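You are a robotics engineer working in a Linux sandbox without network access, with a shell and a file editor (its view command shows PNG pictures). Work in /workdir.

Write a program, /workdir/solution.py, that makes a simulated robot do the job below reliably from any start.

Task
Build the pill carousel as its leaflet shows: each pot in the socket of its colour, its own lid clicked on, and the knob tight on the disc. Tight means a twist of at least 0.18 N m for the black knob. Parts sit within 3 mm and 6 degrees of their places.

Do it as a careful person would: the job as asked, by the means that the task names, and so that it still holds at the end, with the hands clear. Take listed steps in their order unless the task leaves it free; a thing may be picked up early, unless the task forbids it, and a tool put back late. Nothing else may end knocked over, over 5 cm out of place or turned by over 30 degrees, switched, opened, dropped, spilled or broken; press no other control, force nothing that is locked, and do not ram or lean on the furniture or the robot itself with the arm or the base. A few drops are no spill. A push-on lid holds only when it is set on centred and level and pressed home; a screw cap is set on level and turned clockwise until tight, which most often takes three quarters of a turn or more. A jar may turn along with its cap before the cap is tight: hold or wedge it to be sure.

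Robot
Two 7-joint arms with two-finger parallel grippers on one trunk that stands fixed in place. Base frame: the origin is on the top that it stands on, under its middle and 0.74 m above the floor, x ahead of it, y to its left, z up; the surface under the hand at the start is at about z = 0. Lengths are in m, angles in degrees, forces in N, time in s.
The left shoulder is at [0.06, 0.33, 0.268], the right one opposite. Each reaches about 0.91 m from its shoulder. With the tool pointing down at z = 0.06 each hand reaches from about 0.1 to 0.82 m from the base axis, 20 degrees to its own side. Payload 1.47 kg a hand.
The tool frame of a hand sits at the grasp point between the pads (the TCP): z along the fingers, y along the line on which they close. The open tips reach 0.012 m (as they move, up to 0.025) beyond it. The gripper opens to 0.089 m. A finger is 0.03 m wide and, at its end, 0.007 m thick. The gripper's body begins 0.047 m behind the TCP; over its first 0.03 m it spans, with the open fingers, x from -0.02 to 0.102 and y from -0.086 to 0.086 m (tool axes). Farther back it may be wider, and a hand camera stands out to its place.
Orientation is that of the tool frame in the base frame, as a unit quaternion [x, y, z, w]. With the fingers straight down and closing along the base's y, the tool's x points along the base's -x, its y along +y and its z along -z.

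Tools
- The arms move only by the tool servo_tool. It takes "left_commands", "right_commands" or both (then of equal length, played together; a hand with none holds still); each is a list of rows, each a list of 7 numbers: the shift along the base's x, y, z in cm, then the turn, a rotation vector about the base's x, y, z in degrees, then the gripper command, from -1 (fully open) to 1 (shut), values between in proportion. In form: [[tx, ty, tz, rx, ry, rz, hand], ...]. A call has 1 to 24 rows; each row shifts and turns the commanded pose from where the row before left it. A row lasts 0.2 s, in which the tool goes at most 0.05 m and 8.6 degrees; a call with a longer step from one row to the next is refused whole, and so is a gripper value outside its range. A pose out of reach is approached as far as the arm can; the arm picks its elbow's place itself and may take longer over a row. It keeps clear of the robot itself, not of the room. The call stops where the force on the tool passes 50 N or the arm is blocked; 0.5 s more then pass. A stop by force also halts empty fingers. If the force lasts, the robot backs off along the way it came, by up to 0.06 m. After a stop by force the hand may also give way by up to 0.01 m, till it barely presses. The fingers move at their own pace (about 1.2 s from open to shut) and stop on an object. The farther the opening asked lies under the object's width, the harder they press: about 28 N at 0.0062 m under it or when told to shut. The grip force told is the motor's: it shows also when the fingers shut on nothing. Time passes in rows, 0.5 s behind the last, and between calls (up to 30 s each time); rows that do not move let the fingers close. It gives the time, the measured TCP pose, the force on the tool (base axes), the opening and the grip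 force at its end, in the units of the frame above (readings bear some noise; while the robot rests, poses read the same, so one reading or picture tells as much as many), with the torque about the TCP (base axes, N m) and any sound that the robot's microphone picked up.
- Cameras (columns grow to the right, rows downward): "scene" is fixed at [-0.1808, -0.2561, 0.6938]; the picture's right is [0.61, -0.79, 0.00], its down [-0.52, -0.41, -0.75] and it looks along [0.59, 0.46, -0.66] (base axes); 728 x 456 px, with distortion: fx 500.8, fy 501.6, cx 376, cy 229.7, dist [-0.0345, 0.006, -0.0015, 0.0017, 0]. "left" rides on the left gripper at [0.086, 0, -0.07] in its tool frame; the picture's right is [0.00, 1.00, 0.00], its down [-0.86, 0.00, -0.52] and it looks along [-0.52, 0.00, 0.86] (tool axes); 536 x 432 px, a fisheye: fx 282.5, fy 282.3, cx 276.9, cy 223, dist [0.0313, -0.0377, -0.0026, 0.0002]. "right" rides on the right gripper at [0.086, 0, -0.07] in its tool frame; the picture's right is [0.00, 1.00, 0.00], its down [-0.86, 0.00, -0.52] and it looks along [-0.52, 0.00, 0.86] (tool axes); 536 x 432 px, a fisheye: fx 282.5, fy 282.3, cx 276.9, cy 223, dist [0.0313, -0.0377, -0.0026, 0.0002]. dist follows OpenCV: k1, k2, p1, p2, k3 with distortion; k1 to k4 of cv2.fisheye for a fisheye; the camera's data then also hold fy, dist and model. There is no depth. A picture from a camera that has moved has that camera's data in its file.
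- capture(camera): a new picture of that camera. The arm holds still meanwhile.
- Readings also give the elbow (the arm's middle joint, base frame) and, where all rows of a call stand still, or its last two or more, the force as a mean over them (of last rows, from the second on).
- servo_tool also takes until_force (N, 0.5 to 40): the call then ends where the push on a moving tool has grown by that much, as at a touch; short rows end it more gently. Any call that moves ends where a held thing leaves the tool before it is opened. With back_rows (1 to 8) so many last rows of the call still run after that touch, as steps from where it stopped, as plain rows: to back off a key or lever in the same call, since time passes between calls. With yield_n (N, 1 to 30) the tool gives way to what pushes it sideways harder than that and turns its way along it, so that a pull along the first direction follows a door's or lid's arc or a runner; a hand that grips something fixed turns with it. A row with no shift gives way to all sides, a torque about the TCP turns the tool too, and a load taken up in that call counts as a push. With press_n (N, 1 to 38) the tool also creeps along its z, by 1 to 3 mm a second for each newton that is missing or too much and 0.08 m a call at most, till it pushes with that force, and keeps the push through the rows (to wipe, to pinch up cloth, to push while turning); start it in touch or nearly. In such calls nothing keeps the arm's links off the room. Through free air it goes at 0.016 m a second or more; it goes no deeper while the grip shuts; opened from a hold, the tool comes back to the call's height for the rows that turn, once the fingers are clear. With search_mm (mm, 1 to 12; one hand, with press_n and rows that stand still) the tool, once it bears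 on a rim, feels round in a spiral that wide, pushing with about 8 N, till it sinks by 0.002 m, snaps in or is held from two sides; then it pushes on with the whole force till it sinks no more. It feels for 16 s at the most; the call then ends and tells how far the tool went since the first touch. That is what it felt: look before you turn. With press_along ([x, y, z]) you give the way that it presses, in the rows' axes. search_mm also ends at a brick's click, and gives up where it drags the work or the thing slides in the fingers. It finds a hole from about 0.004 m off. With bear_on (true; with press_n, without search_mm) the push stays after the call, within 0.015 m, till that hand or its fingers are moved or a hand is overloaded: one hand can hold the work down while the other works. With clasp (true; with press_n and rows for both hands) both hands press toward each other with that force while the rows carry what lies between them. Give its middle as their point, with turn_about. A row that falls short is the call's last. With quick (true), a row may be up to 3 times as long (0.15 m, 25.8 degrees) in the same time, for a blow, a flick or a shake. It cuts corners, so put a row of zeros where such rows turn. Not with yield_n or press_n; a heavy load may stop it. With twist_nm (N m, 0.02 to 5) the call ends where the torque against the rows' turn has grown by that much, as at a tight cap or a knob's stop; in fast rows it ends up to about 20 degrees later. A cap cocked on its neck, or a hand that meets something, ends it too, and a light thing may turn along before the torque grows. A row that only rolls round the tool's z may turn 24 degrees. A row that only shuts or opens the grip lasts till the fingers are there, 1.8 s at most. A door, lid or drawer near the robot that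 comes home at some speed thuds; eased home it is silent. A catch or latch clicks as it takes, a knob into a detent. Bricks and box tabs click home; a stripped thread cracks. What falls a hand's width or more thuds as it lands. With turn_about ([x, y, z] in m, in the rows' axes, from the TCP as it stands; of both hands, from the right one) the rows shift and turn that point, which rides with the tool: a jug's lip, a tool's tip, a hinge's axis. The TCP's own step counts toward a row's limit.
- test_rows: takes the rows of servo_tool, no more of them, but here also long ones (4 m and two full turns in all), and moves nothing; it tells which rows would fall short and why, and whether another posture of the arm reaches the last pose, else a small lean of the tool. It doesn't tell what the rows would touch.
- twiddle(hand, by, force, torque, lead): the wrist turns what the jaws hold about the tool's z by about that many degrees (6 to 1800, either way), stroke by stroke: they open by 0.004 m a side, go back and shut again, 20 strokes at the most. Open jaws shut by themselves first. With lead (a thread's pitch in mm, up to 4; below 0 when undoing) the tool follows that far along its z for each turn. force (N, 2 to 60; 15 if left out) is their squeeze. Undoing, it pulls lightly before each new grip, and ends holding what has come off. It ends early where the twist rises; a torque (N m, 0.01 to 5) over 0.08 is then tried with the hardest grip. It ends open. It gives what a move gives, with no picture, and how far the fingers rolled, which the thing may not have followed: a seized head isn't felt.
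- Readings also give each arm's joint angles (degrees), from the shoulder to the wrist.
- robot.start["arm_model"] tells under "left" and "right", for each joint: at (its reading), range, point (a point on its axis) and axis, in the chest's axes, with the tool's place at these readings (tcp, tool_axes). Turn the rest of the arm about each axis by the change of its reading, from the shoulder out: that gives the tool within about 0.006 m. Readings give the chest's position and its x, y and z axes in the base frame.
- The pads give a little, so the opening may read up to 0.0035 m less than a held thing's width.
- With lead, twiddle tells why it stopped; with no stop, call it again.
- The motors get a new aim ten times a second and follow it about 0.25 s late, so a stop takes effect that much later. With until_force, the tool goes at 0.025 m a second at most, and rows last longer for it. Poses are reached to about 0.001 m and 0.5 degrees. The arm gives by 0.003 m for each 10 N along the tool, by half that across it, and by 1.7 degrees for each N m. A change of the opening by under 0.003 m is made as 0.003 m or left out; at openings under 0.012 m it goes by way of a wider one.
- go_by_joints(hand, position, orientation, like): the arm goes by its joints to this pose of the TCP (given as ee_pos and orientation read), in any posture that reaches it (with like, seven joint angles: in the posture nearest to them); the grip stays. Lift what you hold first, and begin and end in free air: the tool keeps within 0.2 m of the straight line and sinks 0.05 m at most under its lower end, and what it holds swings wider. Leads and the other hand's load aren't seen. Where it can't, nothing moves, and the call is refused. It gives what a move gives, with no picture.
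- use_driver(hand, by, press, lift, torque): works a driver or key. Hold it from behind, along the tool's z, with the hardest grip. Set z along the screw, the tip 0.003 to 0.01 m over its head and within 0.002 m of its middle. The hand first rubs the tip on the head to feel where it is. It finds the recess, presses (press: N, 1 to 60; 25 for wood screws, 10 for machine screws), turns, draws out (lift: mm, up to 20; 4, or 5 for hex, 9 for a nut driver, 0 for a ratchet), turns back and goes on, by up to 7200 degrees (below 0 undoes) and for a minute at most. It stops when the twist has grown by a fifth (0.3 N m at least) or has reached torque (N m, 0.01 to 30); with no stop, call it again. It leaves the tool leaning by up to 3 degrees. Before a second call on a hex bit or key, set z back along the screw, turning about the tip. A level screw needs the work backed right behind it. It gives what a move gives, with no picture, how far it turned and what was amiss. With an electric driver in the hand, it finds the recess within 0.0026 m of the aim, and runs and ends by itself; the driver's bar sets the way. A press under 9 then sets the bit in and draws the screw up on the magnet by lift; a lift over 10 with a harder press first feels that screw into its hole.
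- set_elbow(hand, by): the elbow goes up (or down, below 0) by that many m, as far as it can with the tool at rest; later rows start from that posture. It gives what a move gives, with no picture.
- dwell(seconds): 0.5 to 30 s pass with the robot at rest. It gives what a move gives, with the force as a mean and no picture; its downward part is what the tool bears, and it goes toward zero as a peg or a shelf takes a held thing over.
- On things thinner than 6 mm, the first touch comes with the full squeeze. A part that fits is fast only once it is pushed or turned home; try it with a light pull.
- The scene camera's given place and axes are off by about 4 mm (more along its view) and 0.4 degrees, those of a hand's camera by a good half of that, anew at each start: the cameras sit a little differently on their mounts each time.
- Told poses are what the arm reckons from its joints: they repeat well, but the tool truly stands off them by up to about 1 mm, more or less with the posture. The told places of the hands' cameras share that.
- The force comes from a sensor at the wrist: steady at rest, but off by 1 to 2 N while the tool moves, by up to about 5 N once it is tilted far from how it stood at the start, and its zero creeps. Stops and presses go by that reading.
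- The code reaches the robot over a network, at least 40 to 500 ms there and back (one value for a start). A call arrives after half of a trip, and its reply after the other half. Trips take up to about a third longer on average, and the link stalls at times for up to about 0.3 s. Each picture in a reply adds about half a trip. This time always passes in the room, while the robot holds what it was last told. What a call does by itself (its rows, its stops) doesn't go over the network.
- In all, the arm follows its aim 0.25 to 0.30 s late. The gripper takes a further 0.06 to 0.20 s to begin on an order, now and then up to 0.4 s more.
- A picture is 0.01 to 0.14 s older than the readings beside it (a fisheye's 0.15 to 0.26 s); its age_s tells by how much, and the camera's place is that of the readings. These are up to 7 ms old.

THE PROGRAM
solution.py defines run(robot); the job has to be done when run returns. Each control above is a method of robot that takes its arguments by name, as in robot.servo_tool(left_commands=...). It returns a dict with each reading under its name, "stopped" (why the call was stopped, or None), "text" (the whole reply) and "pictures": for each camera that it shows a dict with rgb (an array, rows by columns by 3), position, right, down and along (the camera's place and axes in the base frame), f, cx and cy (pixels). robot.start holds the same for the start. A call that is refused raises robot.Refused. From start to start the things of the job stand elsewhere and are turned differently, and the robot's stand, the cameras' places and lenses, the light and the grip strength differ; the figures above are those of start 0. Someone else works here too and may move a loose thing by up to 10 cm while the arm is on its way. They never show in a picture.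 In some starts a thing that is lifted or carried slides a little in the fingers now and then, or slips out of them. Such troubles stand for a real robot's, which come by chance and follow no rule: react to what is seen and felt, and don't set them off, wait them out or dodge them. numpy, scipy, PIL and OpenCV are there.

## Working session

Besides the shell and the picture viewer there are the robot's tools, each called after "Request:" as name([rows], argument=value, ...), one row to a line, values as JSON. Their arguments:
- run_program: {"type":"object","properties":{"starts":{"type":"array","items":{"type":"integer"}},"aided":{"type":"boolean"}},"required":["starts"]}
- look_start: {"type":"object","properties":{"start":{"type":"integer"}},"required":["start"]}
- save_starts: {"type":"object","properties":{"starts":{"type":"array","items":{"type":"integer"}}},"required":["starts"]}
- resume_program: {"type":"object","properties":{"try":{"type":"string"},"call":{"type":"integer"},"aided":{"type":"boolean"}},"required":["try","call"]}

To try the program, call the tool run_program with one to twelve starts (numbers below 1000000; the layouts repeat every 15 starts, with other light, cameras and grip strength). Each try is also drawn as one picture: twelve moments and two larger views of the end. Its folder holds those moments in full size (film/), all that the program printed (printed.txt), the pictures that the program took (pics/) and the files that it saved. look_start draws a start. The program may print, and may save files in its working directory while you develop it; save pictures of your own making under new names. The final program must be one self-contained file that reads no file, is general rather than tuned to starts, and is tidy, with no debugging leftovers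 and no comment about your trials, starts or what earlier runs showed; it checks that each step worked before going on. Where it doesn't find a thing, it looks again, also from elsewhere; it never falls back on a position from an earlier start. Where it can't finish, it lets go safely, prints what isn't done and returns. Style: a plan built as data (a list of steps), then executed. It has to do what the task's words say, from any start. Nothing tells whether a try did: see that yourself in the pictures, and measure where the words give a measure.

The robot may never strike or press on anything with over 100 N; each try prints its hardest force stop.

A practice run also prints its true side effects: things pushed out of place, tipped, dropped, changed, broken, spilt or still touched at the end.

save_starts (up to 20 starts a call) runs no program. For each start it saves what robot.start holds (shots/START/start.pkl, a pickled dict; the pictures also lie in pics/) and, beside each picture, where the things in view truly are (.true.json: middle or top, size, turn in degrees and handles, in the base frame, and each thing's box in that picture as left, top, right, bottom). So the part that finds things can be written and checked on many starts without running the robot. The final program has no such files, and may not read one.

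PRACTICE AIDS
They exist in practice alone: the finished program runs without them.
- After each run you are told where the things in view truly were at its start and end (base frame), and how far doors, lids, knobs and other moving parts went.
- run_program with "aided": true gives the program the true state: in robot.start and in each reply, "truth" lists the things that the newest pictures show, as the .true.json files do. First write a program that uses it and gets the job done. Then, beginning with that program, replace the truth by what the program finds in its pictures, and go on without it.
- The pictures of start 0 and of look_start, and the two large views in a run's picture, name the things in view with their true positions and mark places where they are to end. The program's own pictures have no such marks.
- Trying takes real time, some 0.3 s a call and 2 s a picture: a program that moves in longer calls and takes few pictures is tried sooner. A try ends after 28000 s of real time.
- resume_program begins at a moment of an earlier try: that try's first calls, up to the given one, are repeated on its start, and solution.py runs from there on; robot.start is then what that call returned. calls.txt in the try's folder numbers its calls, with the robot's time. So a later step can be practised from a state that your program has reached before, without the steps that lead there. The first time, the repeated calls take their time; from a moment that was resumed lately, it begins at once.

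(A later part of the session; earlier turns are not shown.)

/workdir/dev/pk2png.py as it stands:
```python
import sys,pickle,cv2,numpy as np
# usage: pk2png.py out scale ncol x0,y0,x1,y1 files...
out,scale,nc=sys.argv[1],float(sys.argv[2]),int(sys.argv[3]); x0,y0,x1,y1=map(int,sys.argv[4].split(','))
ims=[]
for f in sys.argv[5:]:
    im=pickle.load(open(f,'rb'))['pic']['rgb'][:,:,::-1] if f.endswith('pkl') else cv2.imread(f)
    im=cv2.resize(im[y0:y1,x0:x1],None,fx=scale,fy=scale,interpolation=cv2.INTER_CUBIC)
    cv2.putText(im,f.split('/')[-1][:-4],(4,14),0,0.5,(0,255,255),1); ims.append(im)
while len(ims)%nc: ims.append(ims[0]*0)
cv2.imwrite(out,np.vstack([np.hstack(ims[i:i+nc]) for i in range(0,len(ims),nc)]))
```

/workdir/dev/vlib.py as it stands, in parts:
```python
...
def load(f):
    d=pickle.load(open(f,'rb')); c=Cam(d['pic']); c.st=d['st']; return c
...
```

```bash
cd /workdir && cat solution.py | tail -60; cat dev/vlib.py dev/t2.py dev/mont.py; ls runs/011_start0 runs/011_start0/pics; cat runs/011_start0/pics/*1_left.json | head -60; nproc; free -g
```

```text
        if touched:
            way = unit(goal[:3] - start)
            self.aim = start + way * ((self.measured()[0] - start) @ way), self.aim[1]
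        return touched

    def trim(self):
        """Counts further moves from where the tool is, so that its lag is made up."""
        self.aim = self.measured()

    def press(self, force, path=None, rows=3, **options):
        """Pushes down with a force, standing still or along a path."""
        poses = [self.pose] * rows if path is None else self.paced(path, 0.005)
        stopped = self.servo(poses, press_n=force, **options)
        give = 0.0003 * max(self.read("contact_force")[2], 0.0)
        self.aim[0][2] = self.height - give
        return stopped

    @property
    def height(self):
        return self.read("ee_pos")[2]

    def grip(self, opening):
        self.opening = opening
        place, turn = self.aim
        grip = float(np.clip(1.0 - 2.0 * opening / OPEN, -1.0, 1.0))
        reply = self.call("servo_tool", **{f"{self.name}_commands": [[0.0] * 6 + [grip]]})
        self.aim = self.measured() if reply["stopped"] else (place, turn)
        return self.read("gripper_width")

    def raise_elbow(self):
        """Brings an elbow that has swung out back on top."""
        if abs(self.read("joint angles")[2]) > 25.0:
            try:
                self.call("set_elbow", hand=self.name, by=0.3)
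                self.trim()
            except self.robot.Refused:
                pass

def arc(arm,goal):
    a=arm.pose; out=[]
    s0,s1=bearing(a[:2]-arm.shoulder),bearing(goal[:2]-arm.shoulder)
    for t in np.linspace(0,1,20)[1:]:
        p=a+(goal-a)*t; p[:2]=arm.shoulder+(arm.radius_at(a)*(1-t)+arm.radius_at(goal)*t)*compass(s0+(s1-s0)*t); out.append(p)
    return out
def run(robot):
    rd=dict(robot.start); L=Arm(robot,'left',rd); R=Arm(robot,'right',rd)
    p=R.pose; sw=bearing(p[:2]-R.shoulder)
    R.follow(arc(R,R.polar(sw,0.36,0.33,np.clip(R.wrist_at(p),-140,140))))
    R.follow(arc(R,R.polar(-15,0.29,0.33,np.clip(R.wrist_at(p),-140,140))))
    for i,(sw,r) in enumerate([(88,.3),(58,.32),(28,.32),(-2,.32),(-32,.34),(-62,.36)]):
        L.follow(arc(L,L.polar(sw,r,0.27,90,15)))
        j=L.read('joint angles'); L.raise_elbow()
        if j!=L.read('joint angles'): print(j,L.read('joint angles'))
        robot.capture(camera='left')
    robot.capture(camera='scene')
    b=np.array([t for t in robot.start['truth'] if 'base' in t['name']][0]['centre'][:2]); sw=bearing(b-L.shoulder)
    for w,z,off in ((90,0.15,0.0),(0,0.135,0.035),(-90,0.15,0.0)):
        xy=b-off*compass(sw+w); xy=L.shoulder+unit(xy-L.shoulder)*max(L.radius_at(xy),0.2)
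        L.follow(arc(L,np.r_[xy,z,sw+w,0])); robot.capture(camera='left')
    print(L.read('joint angles'))
import numpy as np, cv2, pickle, json
from scipy.spatial.transform import Rotation as Rot
from scipy.optimize import least_squares
from scipy.ndimage import map_coordinates
class Cam:
    def __init__(s,p):
        s.p=p; s.rgb=p['rgb']; s.o=np.array(p['position'],float)
        s.R=np.array([p['right'],p['down'],p['along']],float).T
    def proj(s,P):
        p=s.p; q=(np.asarray(P)-s.o)@s.R; k=p['dist']
        if p['model']=='fisheye':
            r=np.hypot(q[...,0],q[...,1])+1e-12; t=np.arctan2(r,q[...,2]); t2=t*t
            d=t*(1+t2*(k[0]+t2*(k[1]+t2*(k[2]+t2*k[3]))))/r
            x,y=q[...,0]*d,q[...,1]*d
        else:
            a,b=q[...,0]/q[...,2],q[...,1]/q[...,2]; r2=a*a+b*b; g=1+r2*(k[0]+r2*(k[1]+r2*k[4]))
            x=a*g+2*k[2]*a*b+k[3]*(r2+2*a*a); y=b*g+k[2]*(r2+2*b*b)+2*k[3]*a*b
        return np.stack([p['f']*x+p['cx'],p['fy']*y+p['cy']],-1)
def load(f):
    d=pickle.load(open(f,'rb')); c=Cam(d['pic']); c.st=d['st']; return c
def circ(c,r,z,n=90):
    a=np.linspace(0,2*np.pi,n,endpoint=False)
    return np.stack([c[0]+r*np.cos(a),c[1]+r*np.sin(a),z+0*a],-1)
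def draw(cam,curves,box=None,s=4,gamma=1):
    im=cam.rgb[:,:,::-1]
    im=(255*(im/255.)**gamma).astype(np.uint8)
    x0,y0,x1,y1=box or (0,0,im.shape[1],im.shape[0])
    im=cv2.resize(im[y0:y1,x0:x1],None,fx=s,fy=s,interpolation=cv2.INTER_CUBIC)
    for P in curves:
        for u,v in cam.proj(P):
            cv2.circle(im,(int(round((u-x0+.5)*s-.5)),int(round((v-y0+.5)*s-.5))),1,(255,0,255),-1)
    return im
from vlib import *
import sys
def toolpose(c):
    # nominal mount
    R0=np.array([[0,1,0],[-0.8563,0,-0.5165],[-0.5165,0,0.8563]]).T
    Rt=c.R@R0.T; return c.o-Rt@np.array([0.086,0,-0.07]),Rt
def corr(c,d):
    k=Cam(c.p); k.o=c.o+c.R@d[:3]; k.R=c.R@Rot.from_rotvec(d[3:6]).as_matrix(); return k
def cyl_pts(o,c,r,z0,z1,inner=False,crease=False,n=48):
    """returns list of (angle, top?) visible"""
    a=np.linspace(0,2*np.pi,n,endpoint=False); N=np.stack([np.cos(a),np.sin(a)],1)
    v=o[:2]-(c+r*N); facing=(v*N).sum(1)>0
    if inner:
        top=~(~facing) if not crease else np.ones(n,bool)
        def through(za,zb):
            P=c+r*N; q=P+(o[:2]-P)*(zb-za)/(o[2]-za); return np.linalg.norm(q-c,axis=1)<r-1e-4
        bot=~facing&through(z0,z1)
        if not crease: top&=through(z1,z0)
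    else:
        top=~facing if not crease else np.ones(n,bool); bot=facing
    return a[top],a[bot]
def P3(c,r,z,a): return np.stack([c[0]+r*np.cos(a),c[1]+r*np.sin(a),z+0*a],1)
def measure(cam,c,r,z,a,w,sign=1):
    u=cam.proj(P3(c,r,z,a)); t=cam.proj(P3(c,r,z,a+1e-3))-u; t/=np.linalg.norm(t,axis=1,keepdims=True)
    n=np.stack([t[:,1],-t[:,0]],1); n*=np.sign(((cam.proj(P3(c,r+1e-4,z,a))-u)*n).sum(1))[:,None]*sign
    s=np.arange(-w-1,w+1.01,0.25); g=u[:,None]+s[None,:,None]*n[:,None]
    im=cv2.GaussianBlur(cam.rgb.astype(np.float32),(0,0),0.7)
    pr=cv2.remap(im,g[...,0].astype(np.float32),g[...,1].astype(np.float32),cv2.INTER_CUBIC)
    d=np.linalg.norm(pr[:,4:]-pr[:,:-4],axis=2); ss=s[2:-2]
    pk=(d>=np.roll(d,1,1))&(d>=np.roll(d,-1,1)); pk[:,[0,-1]]=0
    sc=d*pk*np.exp(-0.5*(ss/w)**2); i=sc.argmax(1); ok=sc.max(1)>2
    return u+n*ss[i][:,None],n,ok
def fit(groups,x0,names,fixed=()):
    x=dict(zip(names,x0)); free=[n for n in names if n not in fixed]
    for w in (5,3,2,1.5,1.5):
        obs=[]
        for cams,model in groups:
          for c in cams:
            k=corr(c,np.array([x['d%d'%i] for i in range(6)]))
            for j,(cc,r,z0,z1,inner,crease) in enumerate(model(x)):
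                at,ab=cyl_pts(k.o,cc,r,z0 if z0 is not None else z1-.01,z1,inner,crease)
                for top,a in ((1,at),(0,ab)):
                    if len(a)==0 or (not top and z0 is None): continue
                    m,n,ok=measure(k,cc,r,z1 if top else z0,a,w,-1 if inner else 1)
                    obs.append((c,model,j,top,a[ok],m[ok],n[ok]))
        def res(v):
            y=dict(x); y.update(zip(free,v)); out=[]; ks={}; ms={}
            for c,model,j,top,a,m,n in obs:
                if id(c) not in ks: ks[id(c)]=corr(c,np.array([y['d%d'%i] for i in range(6)]))
                if model not in ms: ms[model]=model(y)
                cc,r,z0,z1,_,_=ms[model][j]
                out.append(((ks[id(c)].proj(P3(cc,r,z1 if top else z0,a))-m)*n).sum(1))
            return np.concatenate(out)
        s=least_squares(res,[x[n] for n in free],loss='cauchy',f_scale=0.4,x_scale=1e-3); x.update(zip(free,s.x))
    print('med',np.median(abs(s.fun)),len(s.fun),{n:round(float(x[n])*1000,2) for n in free}); return x
A='../runs/006_start13/';B='../runs/007_start13/';C='../runs/003_start13/'
def base(x):
    o=[]
    for i in range(7):
        a=x['yaw']-i*2*np.pi/7; c=np.array([x['bx']+x['R']*np.cos(a),x['by']+x['R']*np.sin(a)])
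        o+=[(c,x['ro'],x['z0'],x['z1'],False,False),(c,x['ri'],x['z0'],x['z1'],True,False)]
    return o
D=['d%d'%i for i in range(6)]
bc=[load(A+'b%d.pkl'%i) for i in range(6)]
x=fit([(bc,base)],[0]*6+[.328,.258,np.radians(-6),.066,.022,.019,.012,.024],D+'bx by yaw R ro ri z0 z1'.split())
x=fit([(bc,base)],[0]*6+[.328,.258,np.radians(-6),.066,.022,.019,.012,.024],D+'bx by yaw R ro ri z0 z1'.split(),['R','z0','z1'])
d=[x[n] for n in D]
xy=lambda x:np.array([x['x'],x['y']])
fit([(bc,lambda x:[(xy(x),x['r'],None,x['z'],False,False)])],d+[.328,.258,.106,.012],D+'x y r z'.split(),D)
fit([([load(A+'p%d.pkl'%i) for i in range(3)],lambda x:[(xy(x),x['r'],x['z0'],x['z1'],False,False),(xy(x),x['ri'],None,x['z1'],True,True)])],d+[.42,.451,.018,.015,0,.036],D+'x y r ri z0 z1'.split(),D)
fit([([load(B+'l%d.pkl'%i) for i in range(2)],lambda x:[(xy(x),x['r'],x['z0'],x['z1'],False,True)])],d+[.336,.019,.021,0,.012],D+'x y r z0 z1'.split(),D)
fit([([load(B+'d%d.pkl'%i) for i in range(3)],lambda x:[(xy(x),x['r'],x['z0'],x['z1'],False,False),(xy(x),x['rh'],x['z1'],x['z2'],False,True),(xy(x),x['ri'],None,x['z2'],True,True)])],d+[.266,.613,.056,.012,.0045,0,.003,.017],D+'x y r rh ri z0 z1 z2'.split(),D)
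kc=[load(C+n+'.pkl') for n in ('a5','a6','a3')]+[load(A+'b3.pkl')]
k=corr(kc[1],np.array(d)); s=least_squares(lambda p:k.proj([*p,0.012])-[228,238],[.3,.43]); print(s.x)
x=fit([(kc,lambda x:[(xy(x),x['r'],x['z0'],x['z1'],False,False)])],d+[*s.x,.016,0,.022],D+'x y r z0 z1'.split(),D)
ims=[draw(k,[],(188,198,268,278),8,0.45)]
k=corr(kc[2],np.array(d)); u,v=k.proj([*xy(x),0.012]).astype(int); u=min(u,495);ims.append(draw(k,[],(u-40,v-40,u+40,v+40),8,0.45))
cv2.imwrite('../v/a.png',np.hstack(ims))
import sys,cv2,numpy as np
# usage: mont.py out scale ncol files...
out,scale,nc=sys.argv[1],float(sys.argv[2]),int(sys.argv[3])
ims=[]
for f in sys.argv[4:]:
    im=cv2.imread(f); im=cv2.resize(im,None,fx=scale,fy=scale,interpolation=cv2.INTER_CUBIC if scale>1 else cv2.INTER_AREA)
    cv2.putText(im,f.split('/')[-1][:-4],(4,14),0,0.5,(0,255,255),1); ims.append(im)
h=max(i.shape[0] for i in ims); w=max(i.shape[1] for i in ims)
ims=[cv2.copyMakeBorder(i,0,h-i.shape[0],0,w-i.shape[1],0) for i in ims]
while len(ims)%nc: ims.append(ims[0]*0)
cv2.imwrite(out,np.vstack([np.hstack(ims[i:i+nc]) for i in range(0,len(ims),nc)]))
runs/011_start0:
calls.txt
film
film.png
pics
printed.txt
solution.py

runs/011_start0/pics:
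000_left.json
000_left.png
000_right.json
000_right.png
000_scene.json
000_scene.png
005_left.json
005_left.png
008_left.json
008_left.png
010_left.json
010_left.png
014_left.json
014_left.png
018_left.json
018_left.png
020_left.json
020_left.png
021_scene.json
021_scene.png
023_left.json
023_left.png
026_left.json
026_left.png
028_left.json
028_left.png
2
               total        used        free      shared  buff/cache   available
Mem:               3           0           3           0           0           3
Swap:              0           0           0cat: 'runs/011_start0/pics/*1_left.json': No such file or directory
```

```bash
cd /workdir && cat runs/011_start0/pics/005_left.json; echo; python3 dev/mont.py v/a.png 0.9 3 $(ls runs/011_start0/pics/*_left.png | tail -9); python3 -c "
import json
t=json.load(open('shots/0/pics/000_scene.true.json'))
print(json.dumps(t)[:1500])"; ls shots/0 shots/0/pics
```

```text
{"position": [0.006, 0.6305, 0.3603], "right": [0.0359, 0.9994, 0.0008], "down": [0.9615, -0.0348, 0.2725], "along": [0.2724, -0.009, -0.9621], "f": 282.5, "cx": 276.9, "cy": 223.0, "fy": 282.3, "dist": [0.0313, -0.0377, -0.0026, 0.0002], "model": "fisheye", "age_s": 0.197}
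{"time_s": 0.0, "things": [{"name": "carousel base", "centre": [0.406, 0.255, 0.041], "size": [0.212, 0.212, 0.082], "yaw": 82.0, "tilt": 0, "foot_top_z": [0.0, 0.082], "box": [302, 200, 404, 271]}, {"name": "red pill pot", "centre": [0.188, 0.334, 0.018], "size": [0.036, 0.036, 0.036], "yaw": -114.0, "tilt": 0, "foot_top_z": [0.0, 0.036], "box": [234, 259, 257, 285]}, {"name": "orange pill pot", "centre": [0.422, 0.445, 0.018], "size": [0.036, 0.036, 0.036], "yaw": 86.0, "tilt": 0, "foot_top_z": [0.0, 0.036], "box": [284, 180, 302, 201]}, {"name": "yellow pill pot", "centre": [0.271, 0.365, 0.018], "size": [0.036, 0.036, 0.036], "yaw": -147.0, "tilt": 0, "foot_top_z": [0.0, 0.036], "box": [257, 229, 278, 254]}, {"name": "green pill pot", "centre": [0.198, 0.423, 0.018], "size": [0.036, 0.036, 0.036], "yaw": -140.0, "tilt": 0, "foot_top_z": [0.0, 0.036], "box": [209, 236, 231, 261]}, {"name": "teal pill pot", "centre": [0.335, 0.493, 0.018], "size": [0.036, 0.036, 0.036], "yaw": 120.0, "tilt": 0, "foot_top_z": [0.0, 0.036], "box": [239, 190, 258, 213]}, {"name": "blue pill pot", "centre": [0.49, 0.5, 0.018], "size": [0.036, 0.036, 0.036], "yaw": -59.0, "tilt": 0, "foot_top_z": [0.0, 0.036], "box": [288, 159, 305, 179]}, {"name": "purple pill pot", "centre": [0.571, 0.524, 0.018], "size": [0.036, 0.036, 0.036], "yaw": 34.0, "tilt": 0, "foot_top_z": [0.0, 0.036], "box": [305, 141, 320, 160]}, {"name": "grey locking disc", "centre": [0.16, 0.563, 0.009], "size": [0.112, 0.112, 0
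shots/0:
pics
start.pkl

shots/0/pics:
000_left.json
000_left.png
000_left.true.json
000_right.json
000_right.png
000_right.true.json
000_scene.json
000_scene.png
000_scene.true.json
```

View /workdir/v/a.png

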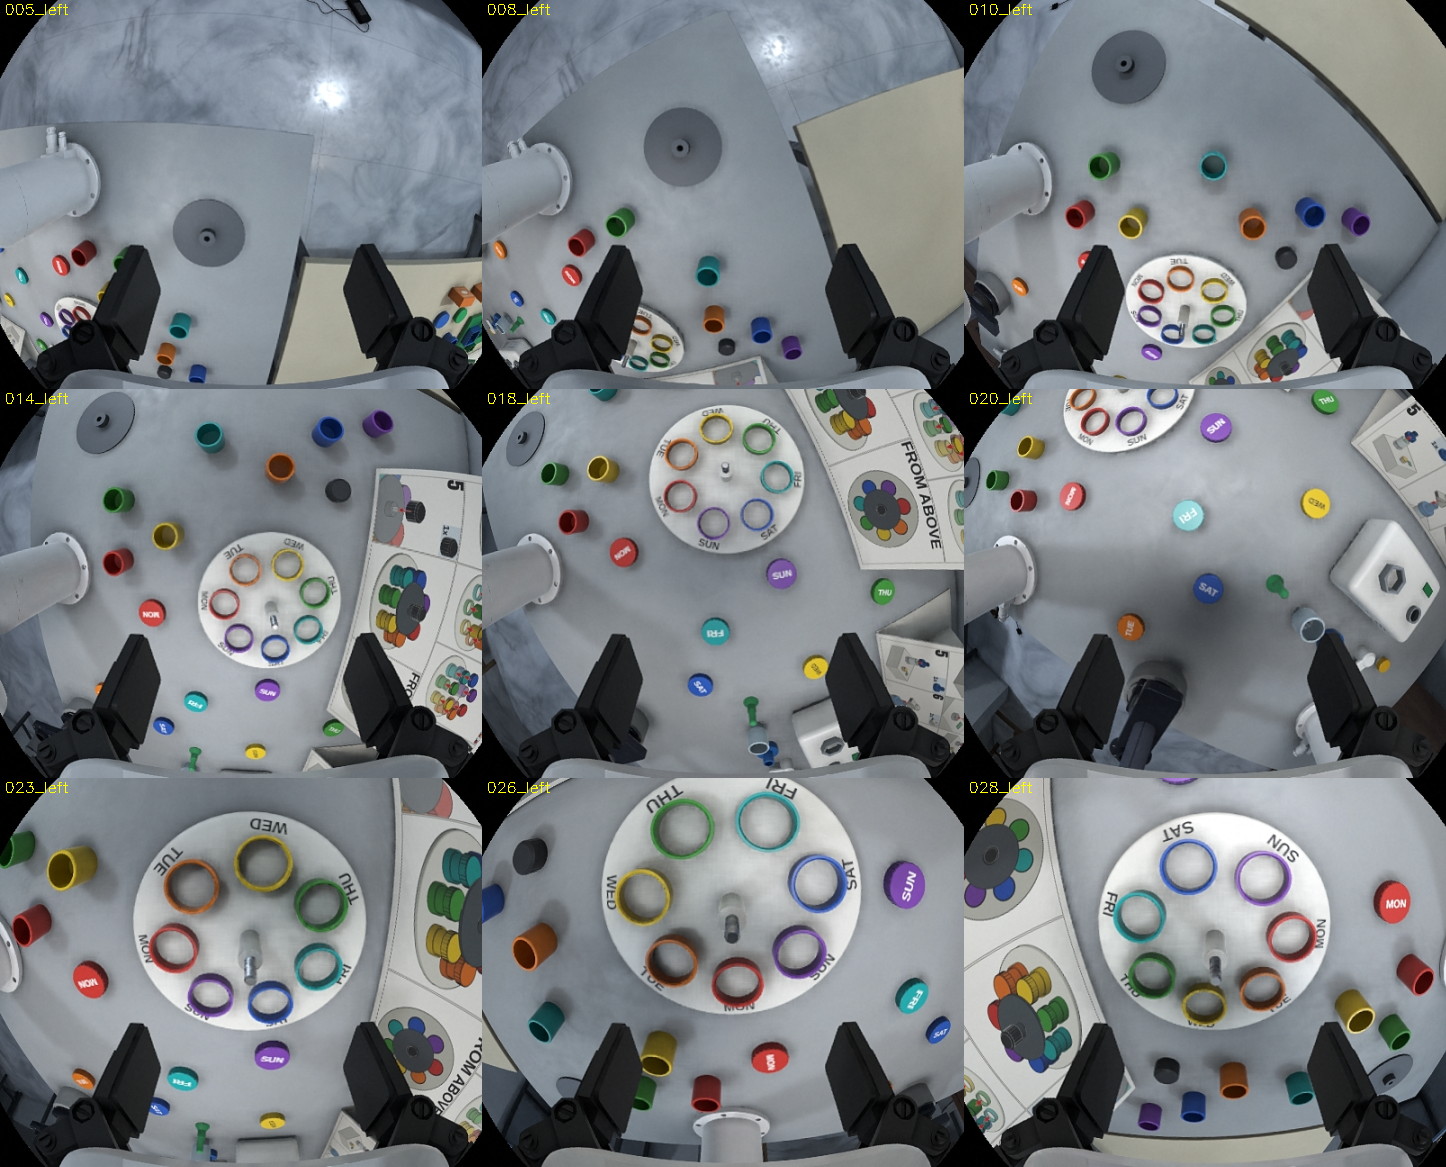

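```bash
cd /workdir && python3 dev/mont.py v/a.png 0.8 3 $(ls runs/011_start2/pics/*_left.png | tail -9); cat dev/xlib.py | head -60; grep -v '^$' runs/011_start2/printed.txt | head -30
```

```text
import numpy as np, time, pickle, cv2
from scipy.spatial.transform import Rotation as Rot
SH={'left':np.array([0.06,0.33,0]),'right':np.array([0.06,-0.33,0])}
LOG=open('log.txt','w')
def say(*a): print(*a,file=LOG,flush=True)
def down(yaw, tilt=0.0):
    return Rot.from_euler('z', yaw, degrees=True) * Rot.from_quat([0,1,0,0]) * Rot.from_euler('y', tilt, degrees=True)
def wrap(a): return (a+180)%360-180
class X:
    def __init__(s, robot):
        s.r=robot; s.st=robot.start; s.g={h:1-2*min(s.st[h+'_gripper_width'],.089)/.089 if s.st[h+'_finger_force']<5 else 1.0 for h in SH}; s.cmd={h:s.pose(h) for h in SH}
    def pose(s,h):
        return np.array(s.st[h+'_ee_pos']), Rot.from_quat(s.st[h+'_orientation'])
    def rep(s,h,what):
        st=s.st; ex=[l for l in st['text'].split('\n') if not l.startswith(('left_','right_','chest','t:','left joints','right joints'))]
        say(what,'t',st['t'],'p',st[h+'_ee_pos'],'F',st[h+'_contact_force'],'T',st[h+'_ft_torque'],'w',st[h+'_gripper_width'],st[h+'_finger_force'],' | '.join(e[:260].replace('; the commanded pose now lies on the row\'s line, as far along as the tool got','') for e in ex))
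    def servo(s,h,rows,**k):
        rows=[[float(v) for v in r] for r in rows]
        for i in range(0,len(rows),24):
            s.st=s.r.servo_tool(**{h+'_commands':rows[i:i+24]},**k); s.rep(h,'servo %s %d %s'%(h,len(rows),k or ''))
            p,R=s.cmd[h]
            for r in rows[i:i+24]: p=p+np.array(r[:3])/100; R=Rot.from_rotvec(r[3:6],degrees=True)*R
            s.cmd[h]=(p,R)
            if 'out of reach' in s.st['text']: raise RuntimeError('reach')
            if s.st['stopped'] or 'press_n' in k: s.cmd[h]=s.pose(h); break
        return s.st
    def go(s,h,q,yaw=None,tilt=0,step=0.04,rest=0,**k):
        p,R=s.cmd[h]; q=np.array(q,float)
        y=R.apply([0,1,0]); y0=np.degrees(np.arctan2(-y[0],y[1])); t0=(down(y0).inv()*R).as_rotvec(degrees=True)[1]
        th=lambda a:np.degrees(np.arctan2(*(a-SH[h])[1::-1]))
        if yaw is None: yaw=y0; tilt=t0
        dy=wrap(yaw-180-th(q))+th(q)-wrap(y0-180-th(p))-th(p)
        n=int(np.ceil(max(np.linalg.norm(q-p)/step,(abs(dy)+abs(tilt-t0))/8,1))); rows=[]; p0=p
        for i in range(1,n+1):
            a=p0+(q-p0)*i/n; A=down(y0+dy*i/n,t0+(tilt-t0)*i/n)
            rows.append([*((a-p)*100),*(A*R.inv()).as_rotvec(degrees=True),s.g[h]]); p,R=a,A
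        return s.servo(h,rows+[[0]*6+[s.g[h]]]*rest,**k)
    def still(s,h,n=2,**k): return s.servo(h,[[0]*6+[s.g[h]]]*n,**k)
    def grip(s,h,w):
        s.g[h]=float(np.clip(1-2*w/0.089,-1,1)); return s.still(h,1)
    def snap(s,cam,name):
        r=s.r.capture(camera=cam)
        pickle.dump({'pic':dict(r['pictures'][cam]),'st':{k:v for k,v in r.items() if k!='pictures'}},open(name+'.pkl','wb'))
        return r
    def truth(s,r=None):
        return {t['name']:t for t in (r or s.r.start)['truth']}
[-56.3, -35.7, 31.5, 138.6, 2.7, 72.5, 87.3] [-29.7, -30.1, 10.1, 138.4, -10.5, 73.5, 100.0]
[2.3, -31.4, 32.7, 135.6, 1.5, 71.3, 88.5] [9.0, -29.4, 27.3, 135.5, -2.0, 71.4, 91.8]
[23.8, -29.6, 39.9, 132.4, 3.5, 70.4, 86.5] [60.1, -21.8, 9.6, 132.1, -12.2, 71.6, 100.9]
[54.6, -84.4, -49.1, 167.7, -49.1, 92.4, -43.4]
```

View /workdir/v/a.png

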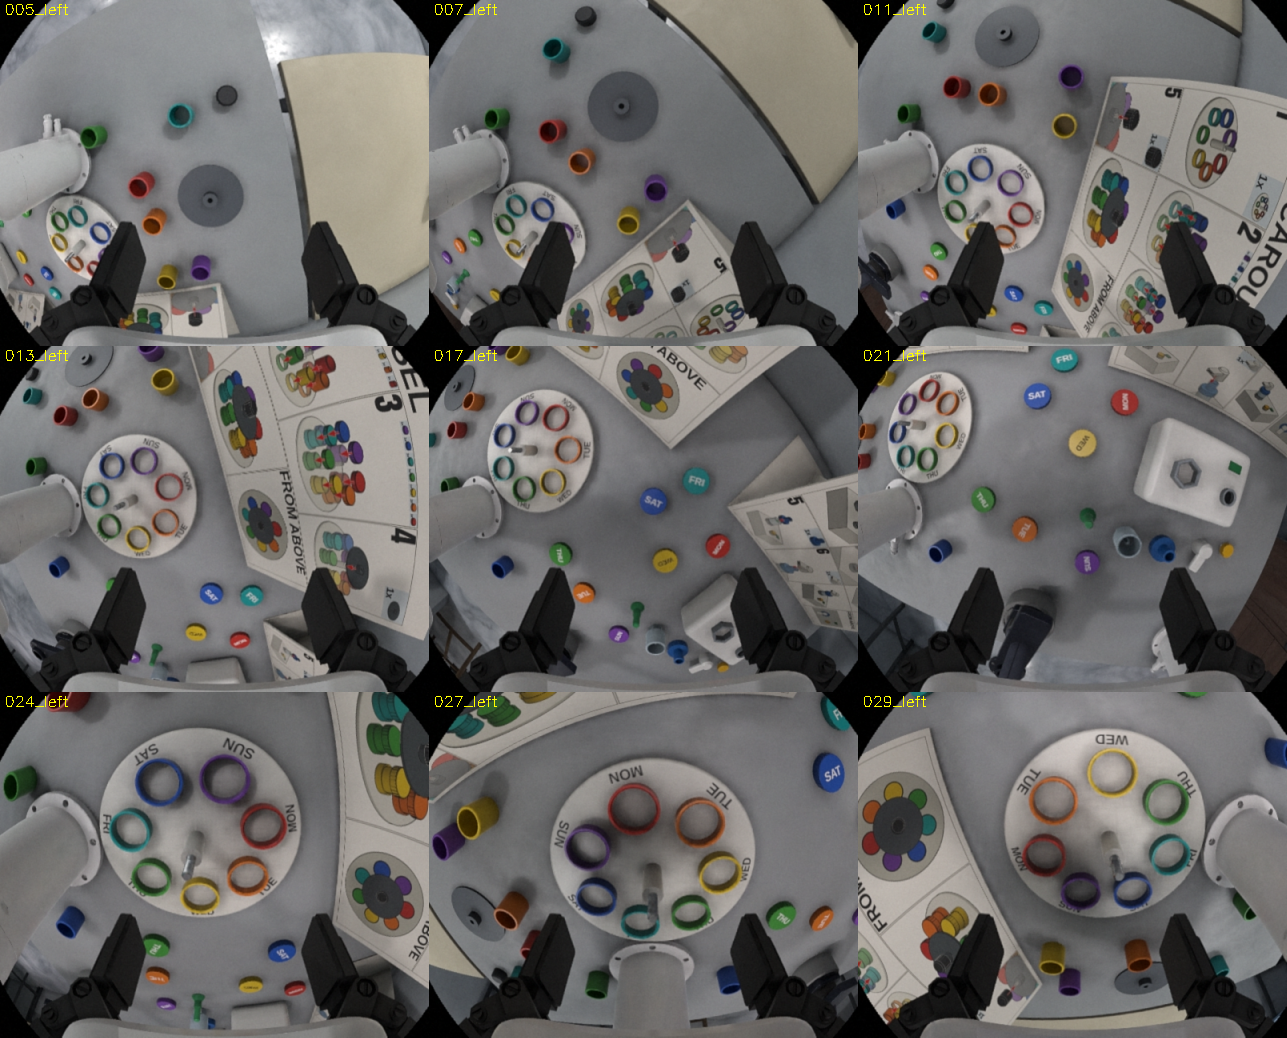

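```bash
cd /workdir && cat > dev/lay.py <<'EOF'
import json,glob,numpy as np,cv2
COL={'red':(0,0,230),'orange':(0,130,255),'yellow':(0,210,230),'green':(0,170,0),'teal':(170,170,0),'blue':(230,60,0),'purple':(200,0,150)}
def truth(i):
    T={}
    for f in glob.glob(f'/workdir/shots/{i%15}/pics/*.true.json'):
        for t in json.load(open(f))['things']: T[t['name']]=t
    return T
if __name__=='__main__':
  ims=[]
  for i in range(15):
    T=truth(i); s=380; im=np.full((400,330,3),255,np.uint8)
    P=lambda x,y:(int((x+0.1)*s),int((0.78-y)*s))
    for c,r in (((0.06,0.33),0.063),((0,0),0.05)): cv2.circle(im,P(*c),int(r*s),(0,0,0),-1)
    cv2.circle(im,P(0.06,0.33),int(.2*s),(200,200,200),1); cv2.circle(im,P(0.06,-0.33),int(.72*s),(200,200,255),1)
    for n,t in T.items():
        c=t['centre']; col=COL.get(n.split()[0],(120,120,120))
        if 'pill pot' in n: cv2.circle(im,P(*c[:2]),int(.018*s),col,2)
        elif 'lid' in n and c[1]<0.8: cv2.circle(im,P(*c[:2]),int(.021*s),col,-1)
        elif 'carousel base' in n or 'disc' in n: cv2.circle(im,P(*c[:2]),int(t['size'][0]/2*s),(90,90,90),1)
        elif t['size'][0]<0.6:
            b=cv2.boxPoints(((0,0),(t['size'][0],t['size'][1]),t['yaw']))+c[:2]
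            cv2.polylines(im,[np.array([P(*p) for p in b])],True,(0,0,0),1)
    b=np.array(T['carousel base']['centre'][:2])
    print(i,b,round(np.linalg.norm(b-[.06,.33]),3),round(np.linalg.norm(b-[.06,-.33]),3),sum('pill pot' in n for n in T),sum('lid' in n and T[n]['centre'][1]<.8 for n in T))
    cv2.putText(im,str(i),(5,20),0,0.7,(0,0,0),2); ims.append(cv2.copyMakeBorder(im,1,1,1,1,0))
  cv2.imwrite('/workdir/v/a.png',np.vstack([np.hstack(ims[i:i+5]) for i in (0,5,10)]))
  print([(n,t['size']) for n,t in T.items() if t['centre'][1]<0.8 and 'pot' not in n and 'lid' not in n])
EOF
python3 dev/lay.py
```

```text
0 [0.406 0.255] 0.354 0.68 7 7
1 [0.375 0.24 ] 0.328 0.651 7 7
2 [0.232 0.333] 0.172 0.685 7 7
3 [0.407 0.186] 0.376 0.622 7 7
4 [0.36  0.195] 0.329 0.605 7 7
5 [0.35 0.24] 0.304 0.64 7 7
6 [0.235 0.347] 0.176 0.699 7 7
7 [0.393 0.248] 0.343 0.667 7 7
8 [0.384 0.185] 0.355 0.608 7 7
9 [0.342 0.291] 0.285 0.682 7 7
10 [0.347 0.236] 0.302 0.635 7 7
11 [0.364 0.2  ] 0.331 0.611 7 7
12 [0.294 0.27 ] 0.242 0.644 7 7
13 [0.328 0.258] 0.278 0.646 7 7
14 [0.387 0.233] 0.341 0.651 7 7
[('carousel base', [0.212, 0.212, 0.082]), ('grey locking disc', [0.112, 0.112, 0.017])]
```

View /workdir/v/a.png

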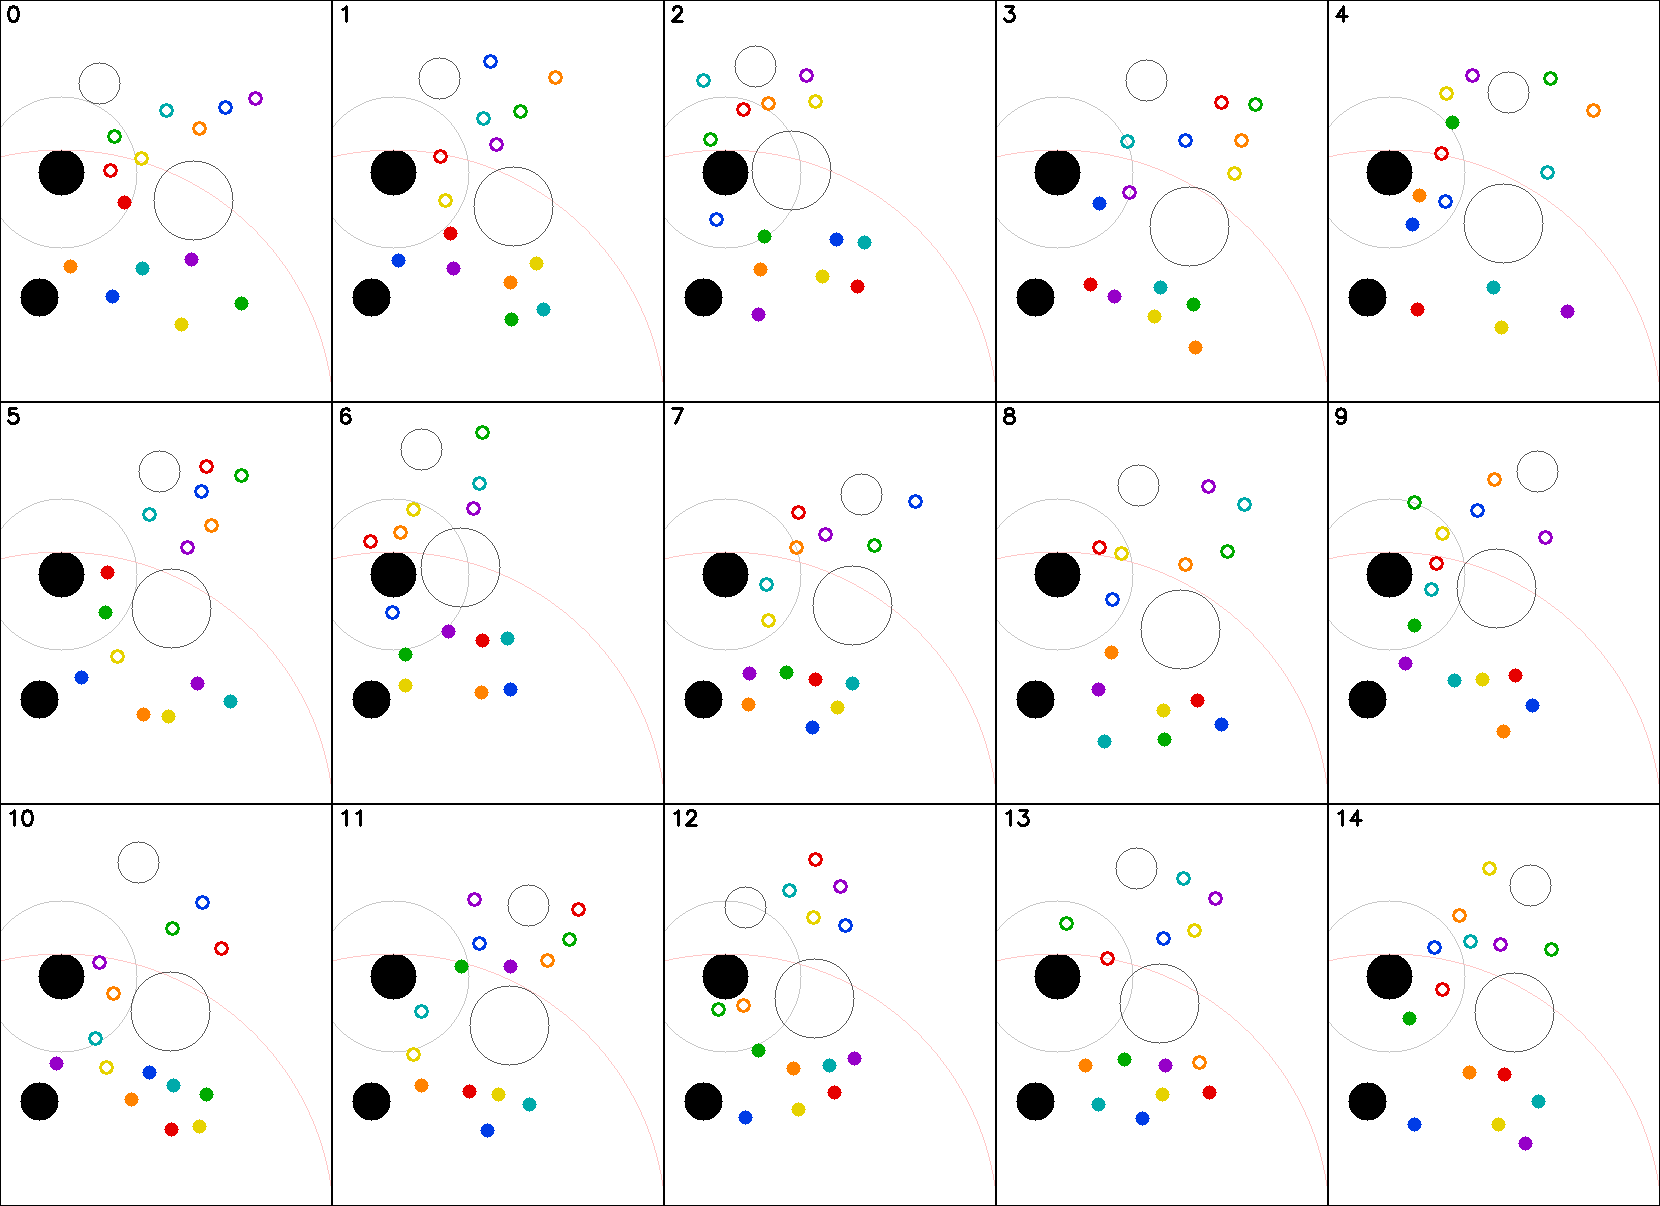

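```bash
cd /workdir && python3 - <<'EOF'
import json,glob,numpy as np
for i in range(15):
    j=json.load(open(f'shots/{i}/pics/000_left.json')); 
    import cv2; im=cv2.imread(f'shots/{i}/pics/000_left.png')
    v,u=np.nonzero(im.max(2)==0); r=np.hypot((u-j['cx'])/j['f'],(v-j['cy'])/j['fy'])
    print(i,im.shape,j['f'],j['cx'],j['cy'],j['dist'],np.round(np.percentile(r[r>0.9],2),3) if (r>0.9).any() else None)
EOF
python3 dev/pk2png.py v/a.png 0.75 4 0,0,536,432 runs/006_start13/p1.pkl runs/006_start13/p4.pkl runs/006_start13/p5.pkl runs/007_start13/l3.pkl runs/007_start13/d1.pkl runs/007_start13/d5.pkl runs/009_start13/k1.pkl runs/009_start13/k4.pkl
```

```text
0 (432, 536, 3) 282.5 276.9 223.0 [0.0313, -0.0377, -0.0026, 0.0002] 1.095
1 (432, 536, 3) 282.5 276.9 223.0 [0.0313, -0.0377, -0.0026, 0.0002] 1.102
2 (432, 536, 3) 282.5 276.9 223.0 [0.0313, -0.0377, -0.0026, 0.0002] 1.098
3 (432, 536, 3) 282.5 276.9 223.0 [0.0313, -0.0377, -0.0026, 0.0002] 1.096
4 (432, 536, 3) 282.5 276.9 223.0 [0.0313, -0.0377, -0.0026, 0.0002] 1.1
5 (432, 536, 3) 282.5 276.9 223.0 [0.0313, -0.0377, -0.0026, 0.0002] 1.098
6 (432, 536, 3) 282.5 276.9 223.0 [0.0313, -0.0377, -0.0026, 0.0002] 1.098
7 (432, 536, 3) 282.5 276.9 223.0 [0.0313, -0.0377, -0.0026, 0.0002] 1.099
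8 (432, 536, 3) 282.5 276.9 223.0 [0.0313, -0.0377, -0.0026, 0.0002] 1.097
9 (432, 536, 3) 282.5 276.9 223.0 [0.0313, -0.0377, -0.0026, 0.0002] 1.098
10 (432, 536, 3) 282.5 276.9 223.0 [0.0313, -0.0377, -0.0026, 0.0002] 1.098
11 (432, 536, 3) 282.5 276.9 223.0 [0.0313, -0.0377, -0.0026, 0.0002] 1.101
12 (432, 536, 3) 282.5 276.9 223.0 [0.0313, -0.0377, -0.0026, 0.0002] 1.098
13 (432, 536, 3) 282.5 276.9 223.0 [0.0313, -0.0377, -0.0026, 0.0002] 1.098
14 (432, 536, 3) 282.5 276.9 223.0 [0.0313, -0.0377, -0.0026, 0.0002] 1.098
```

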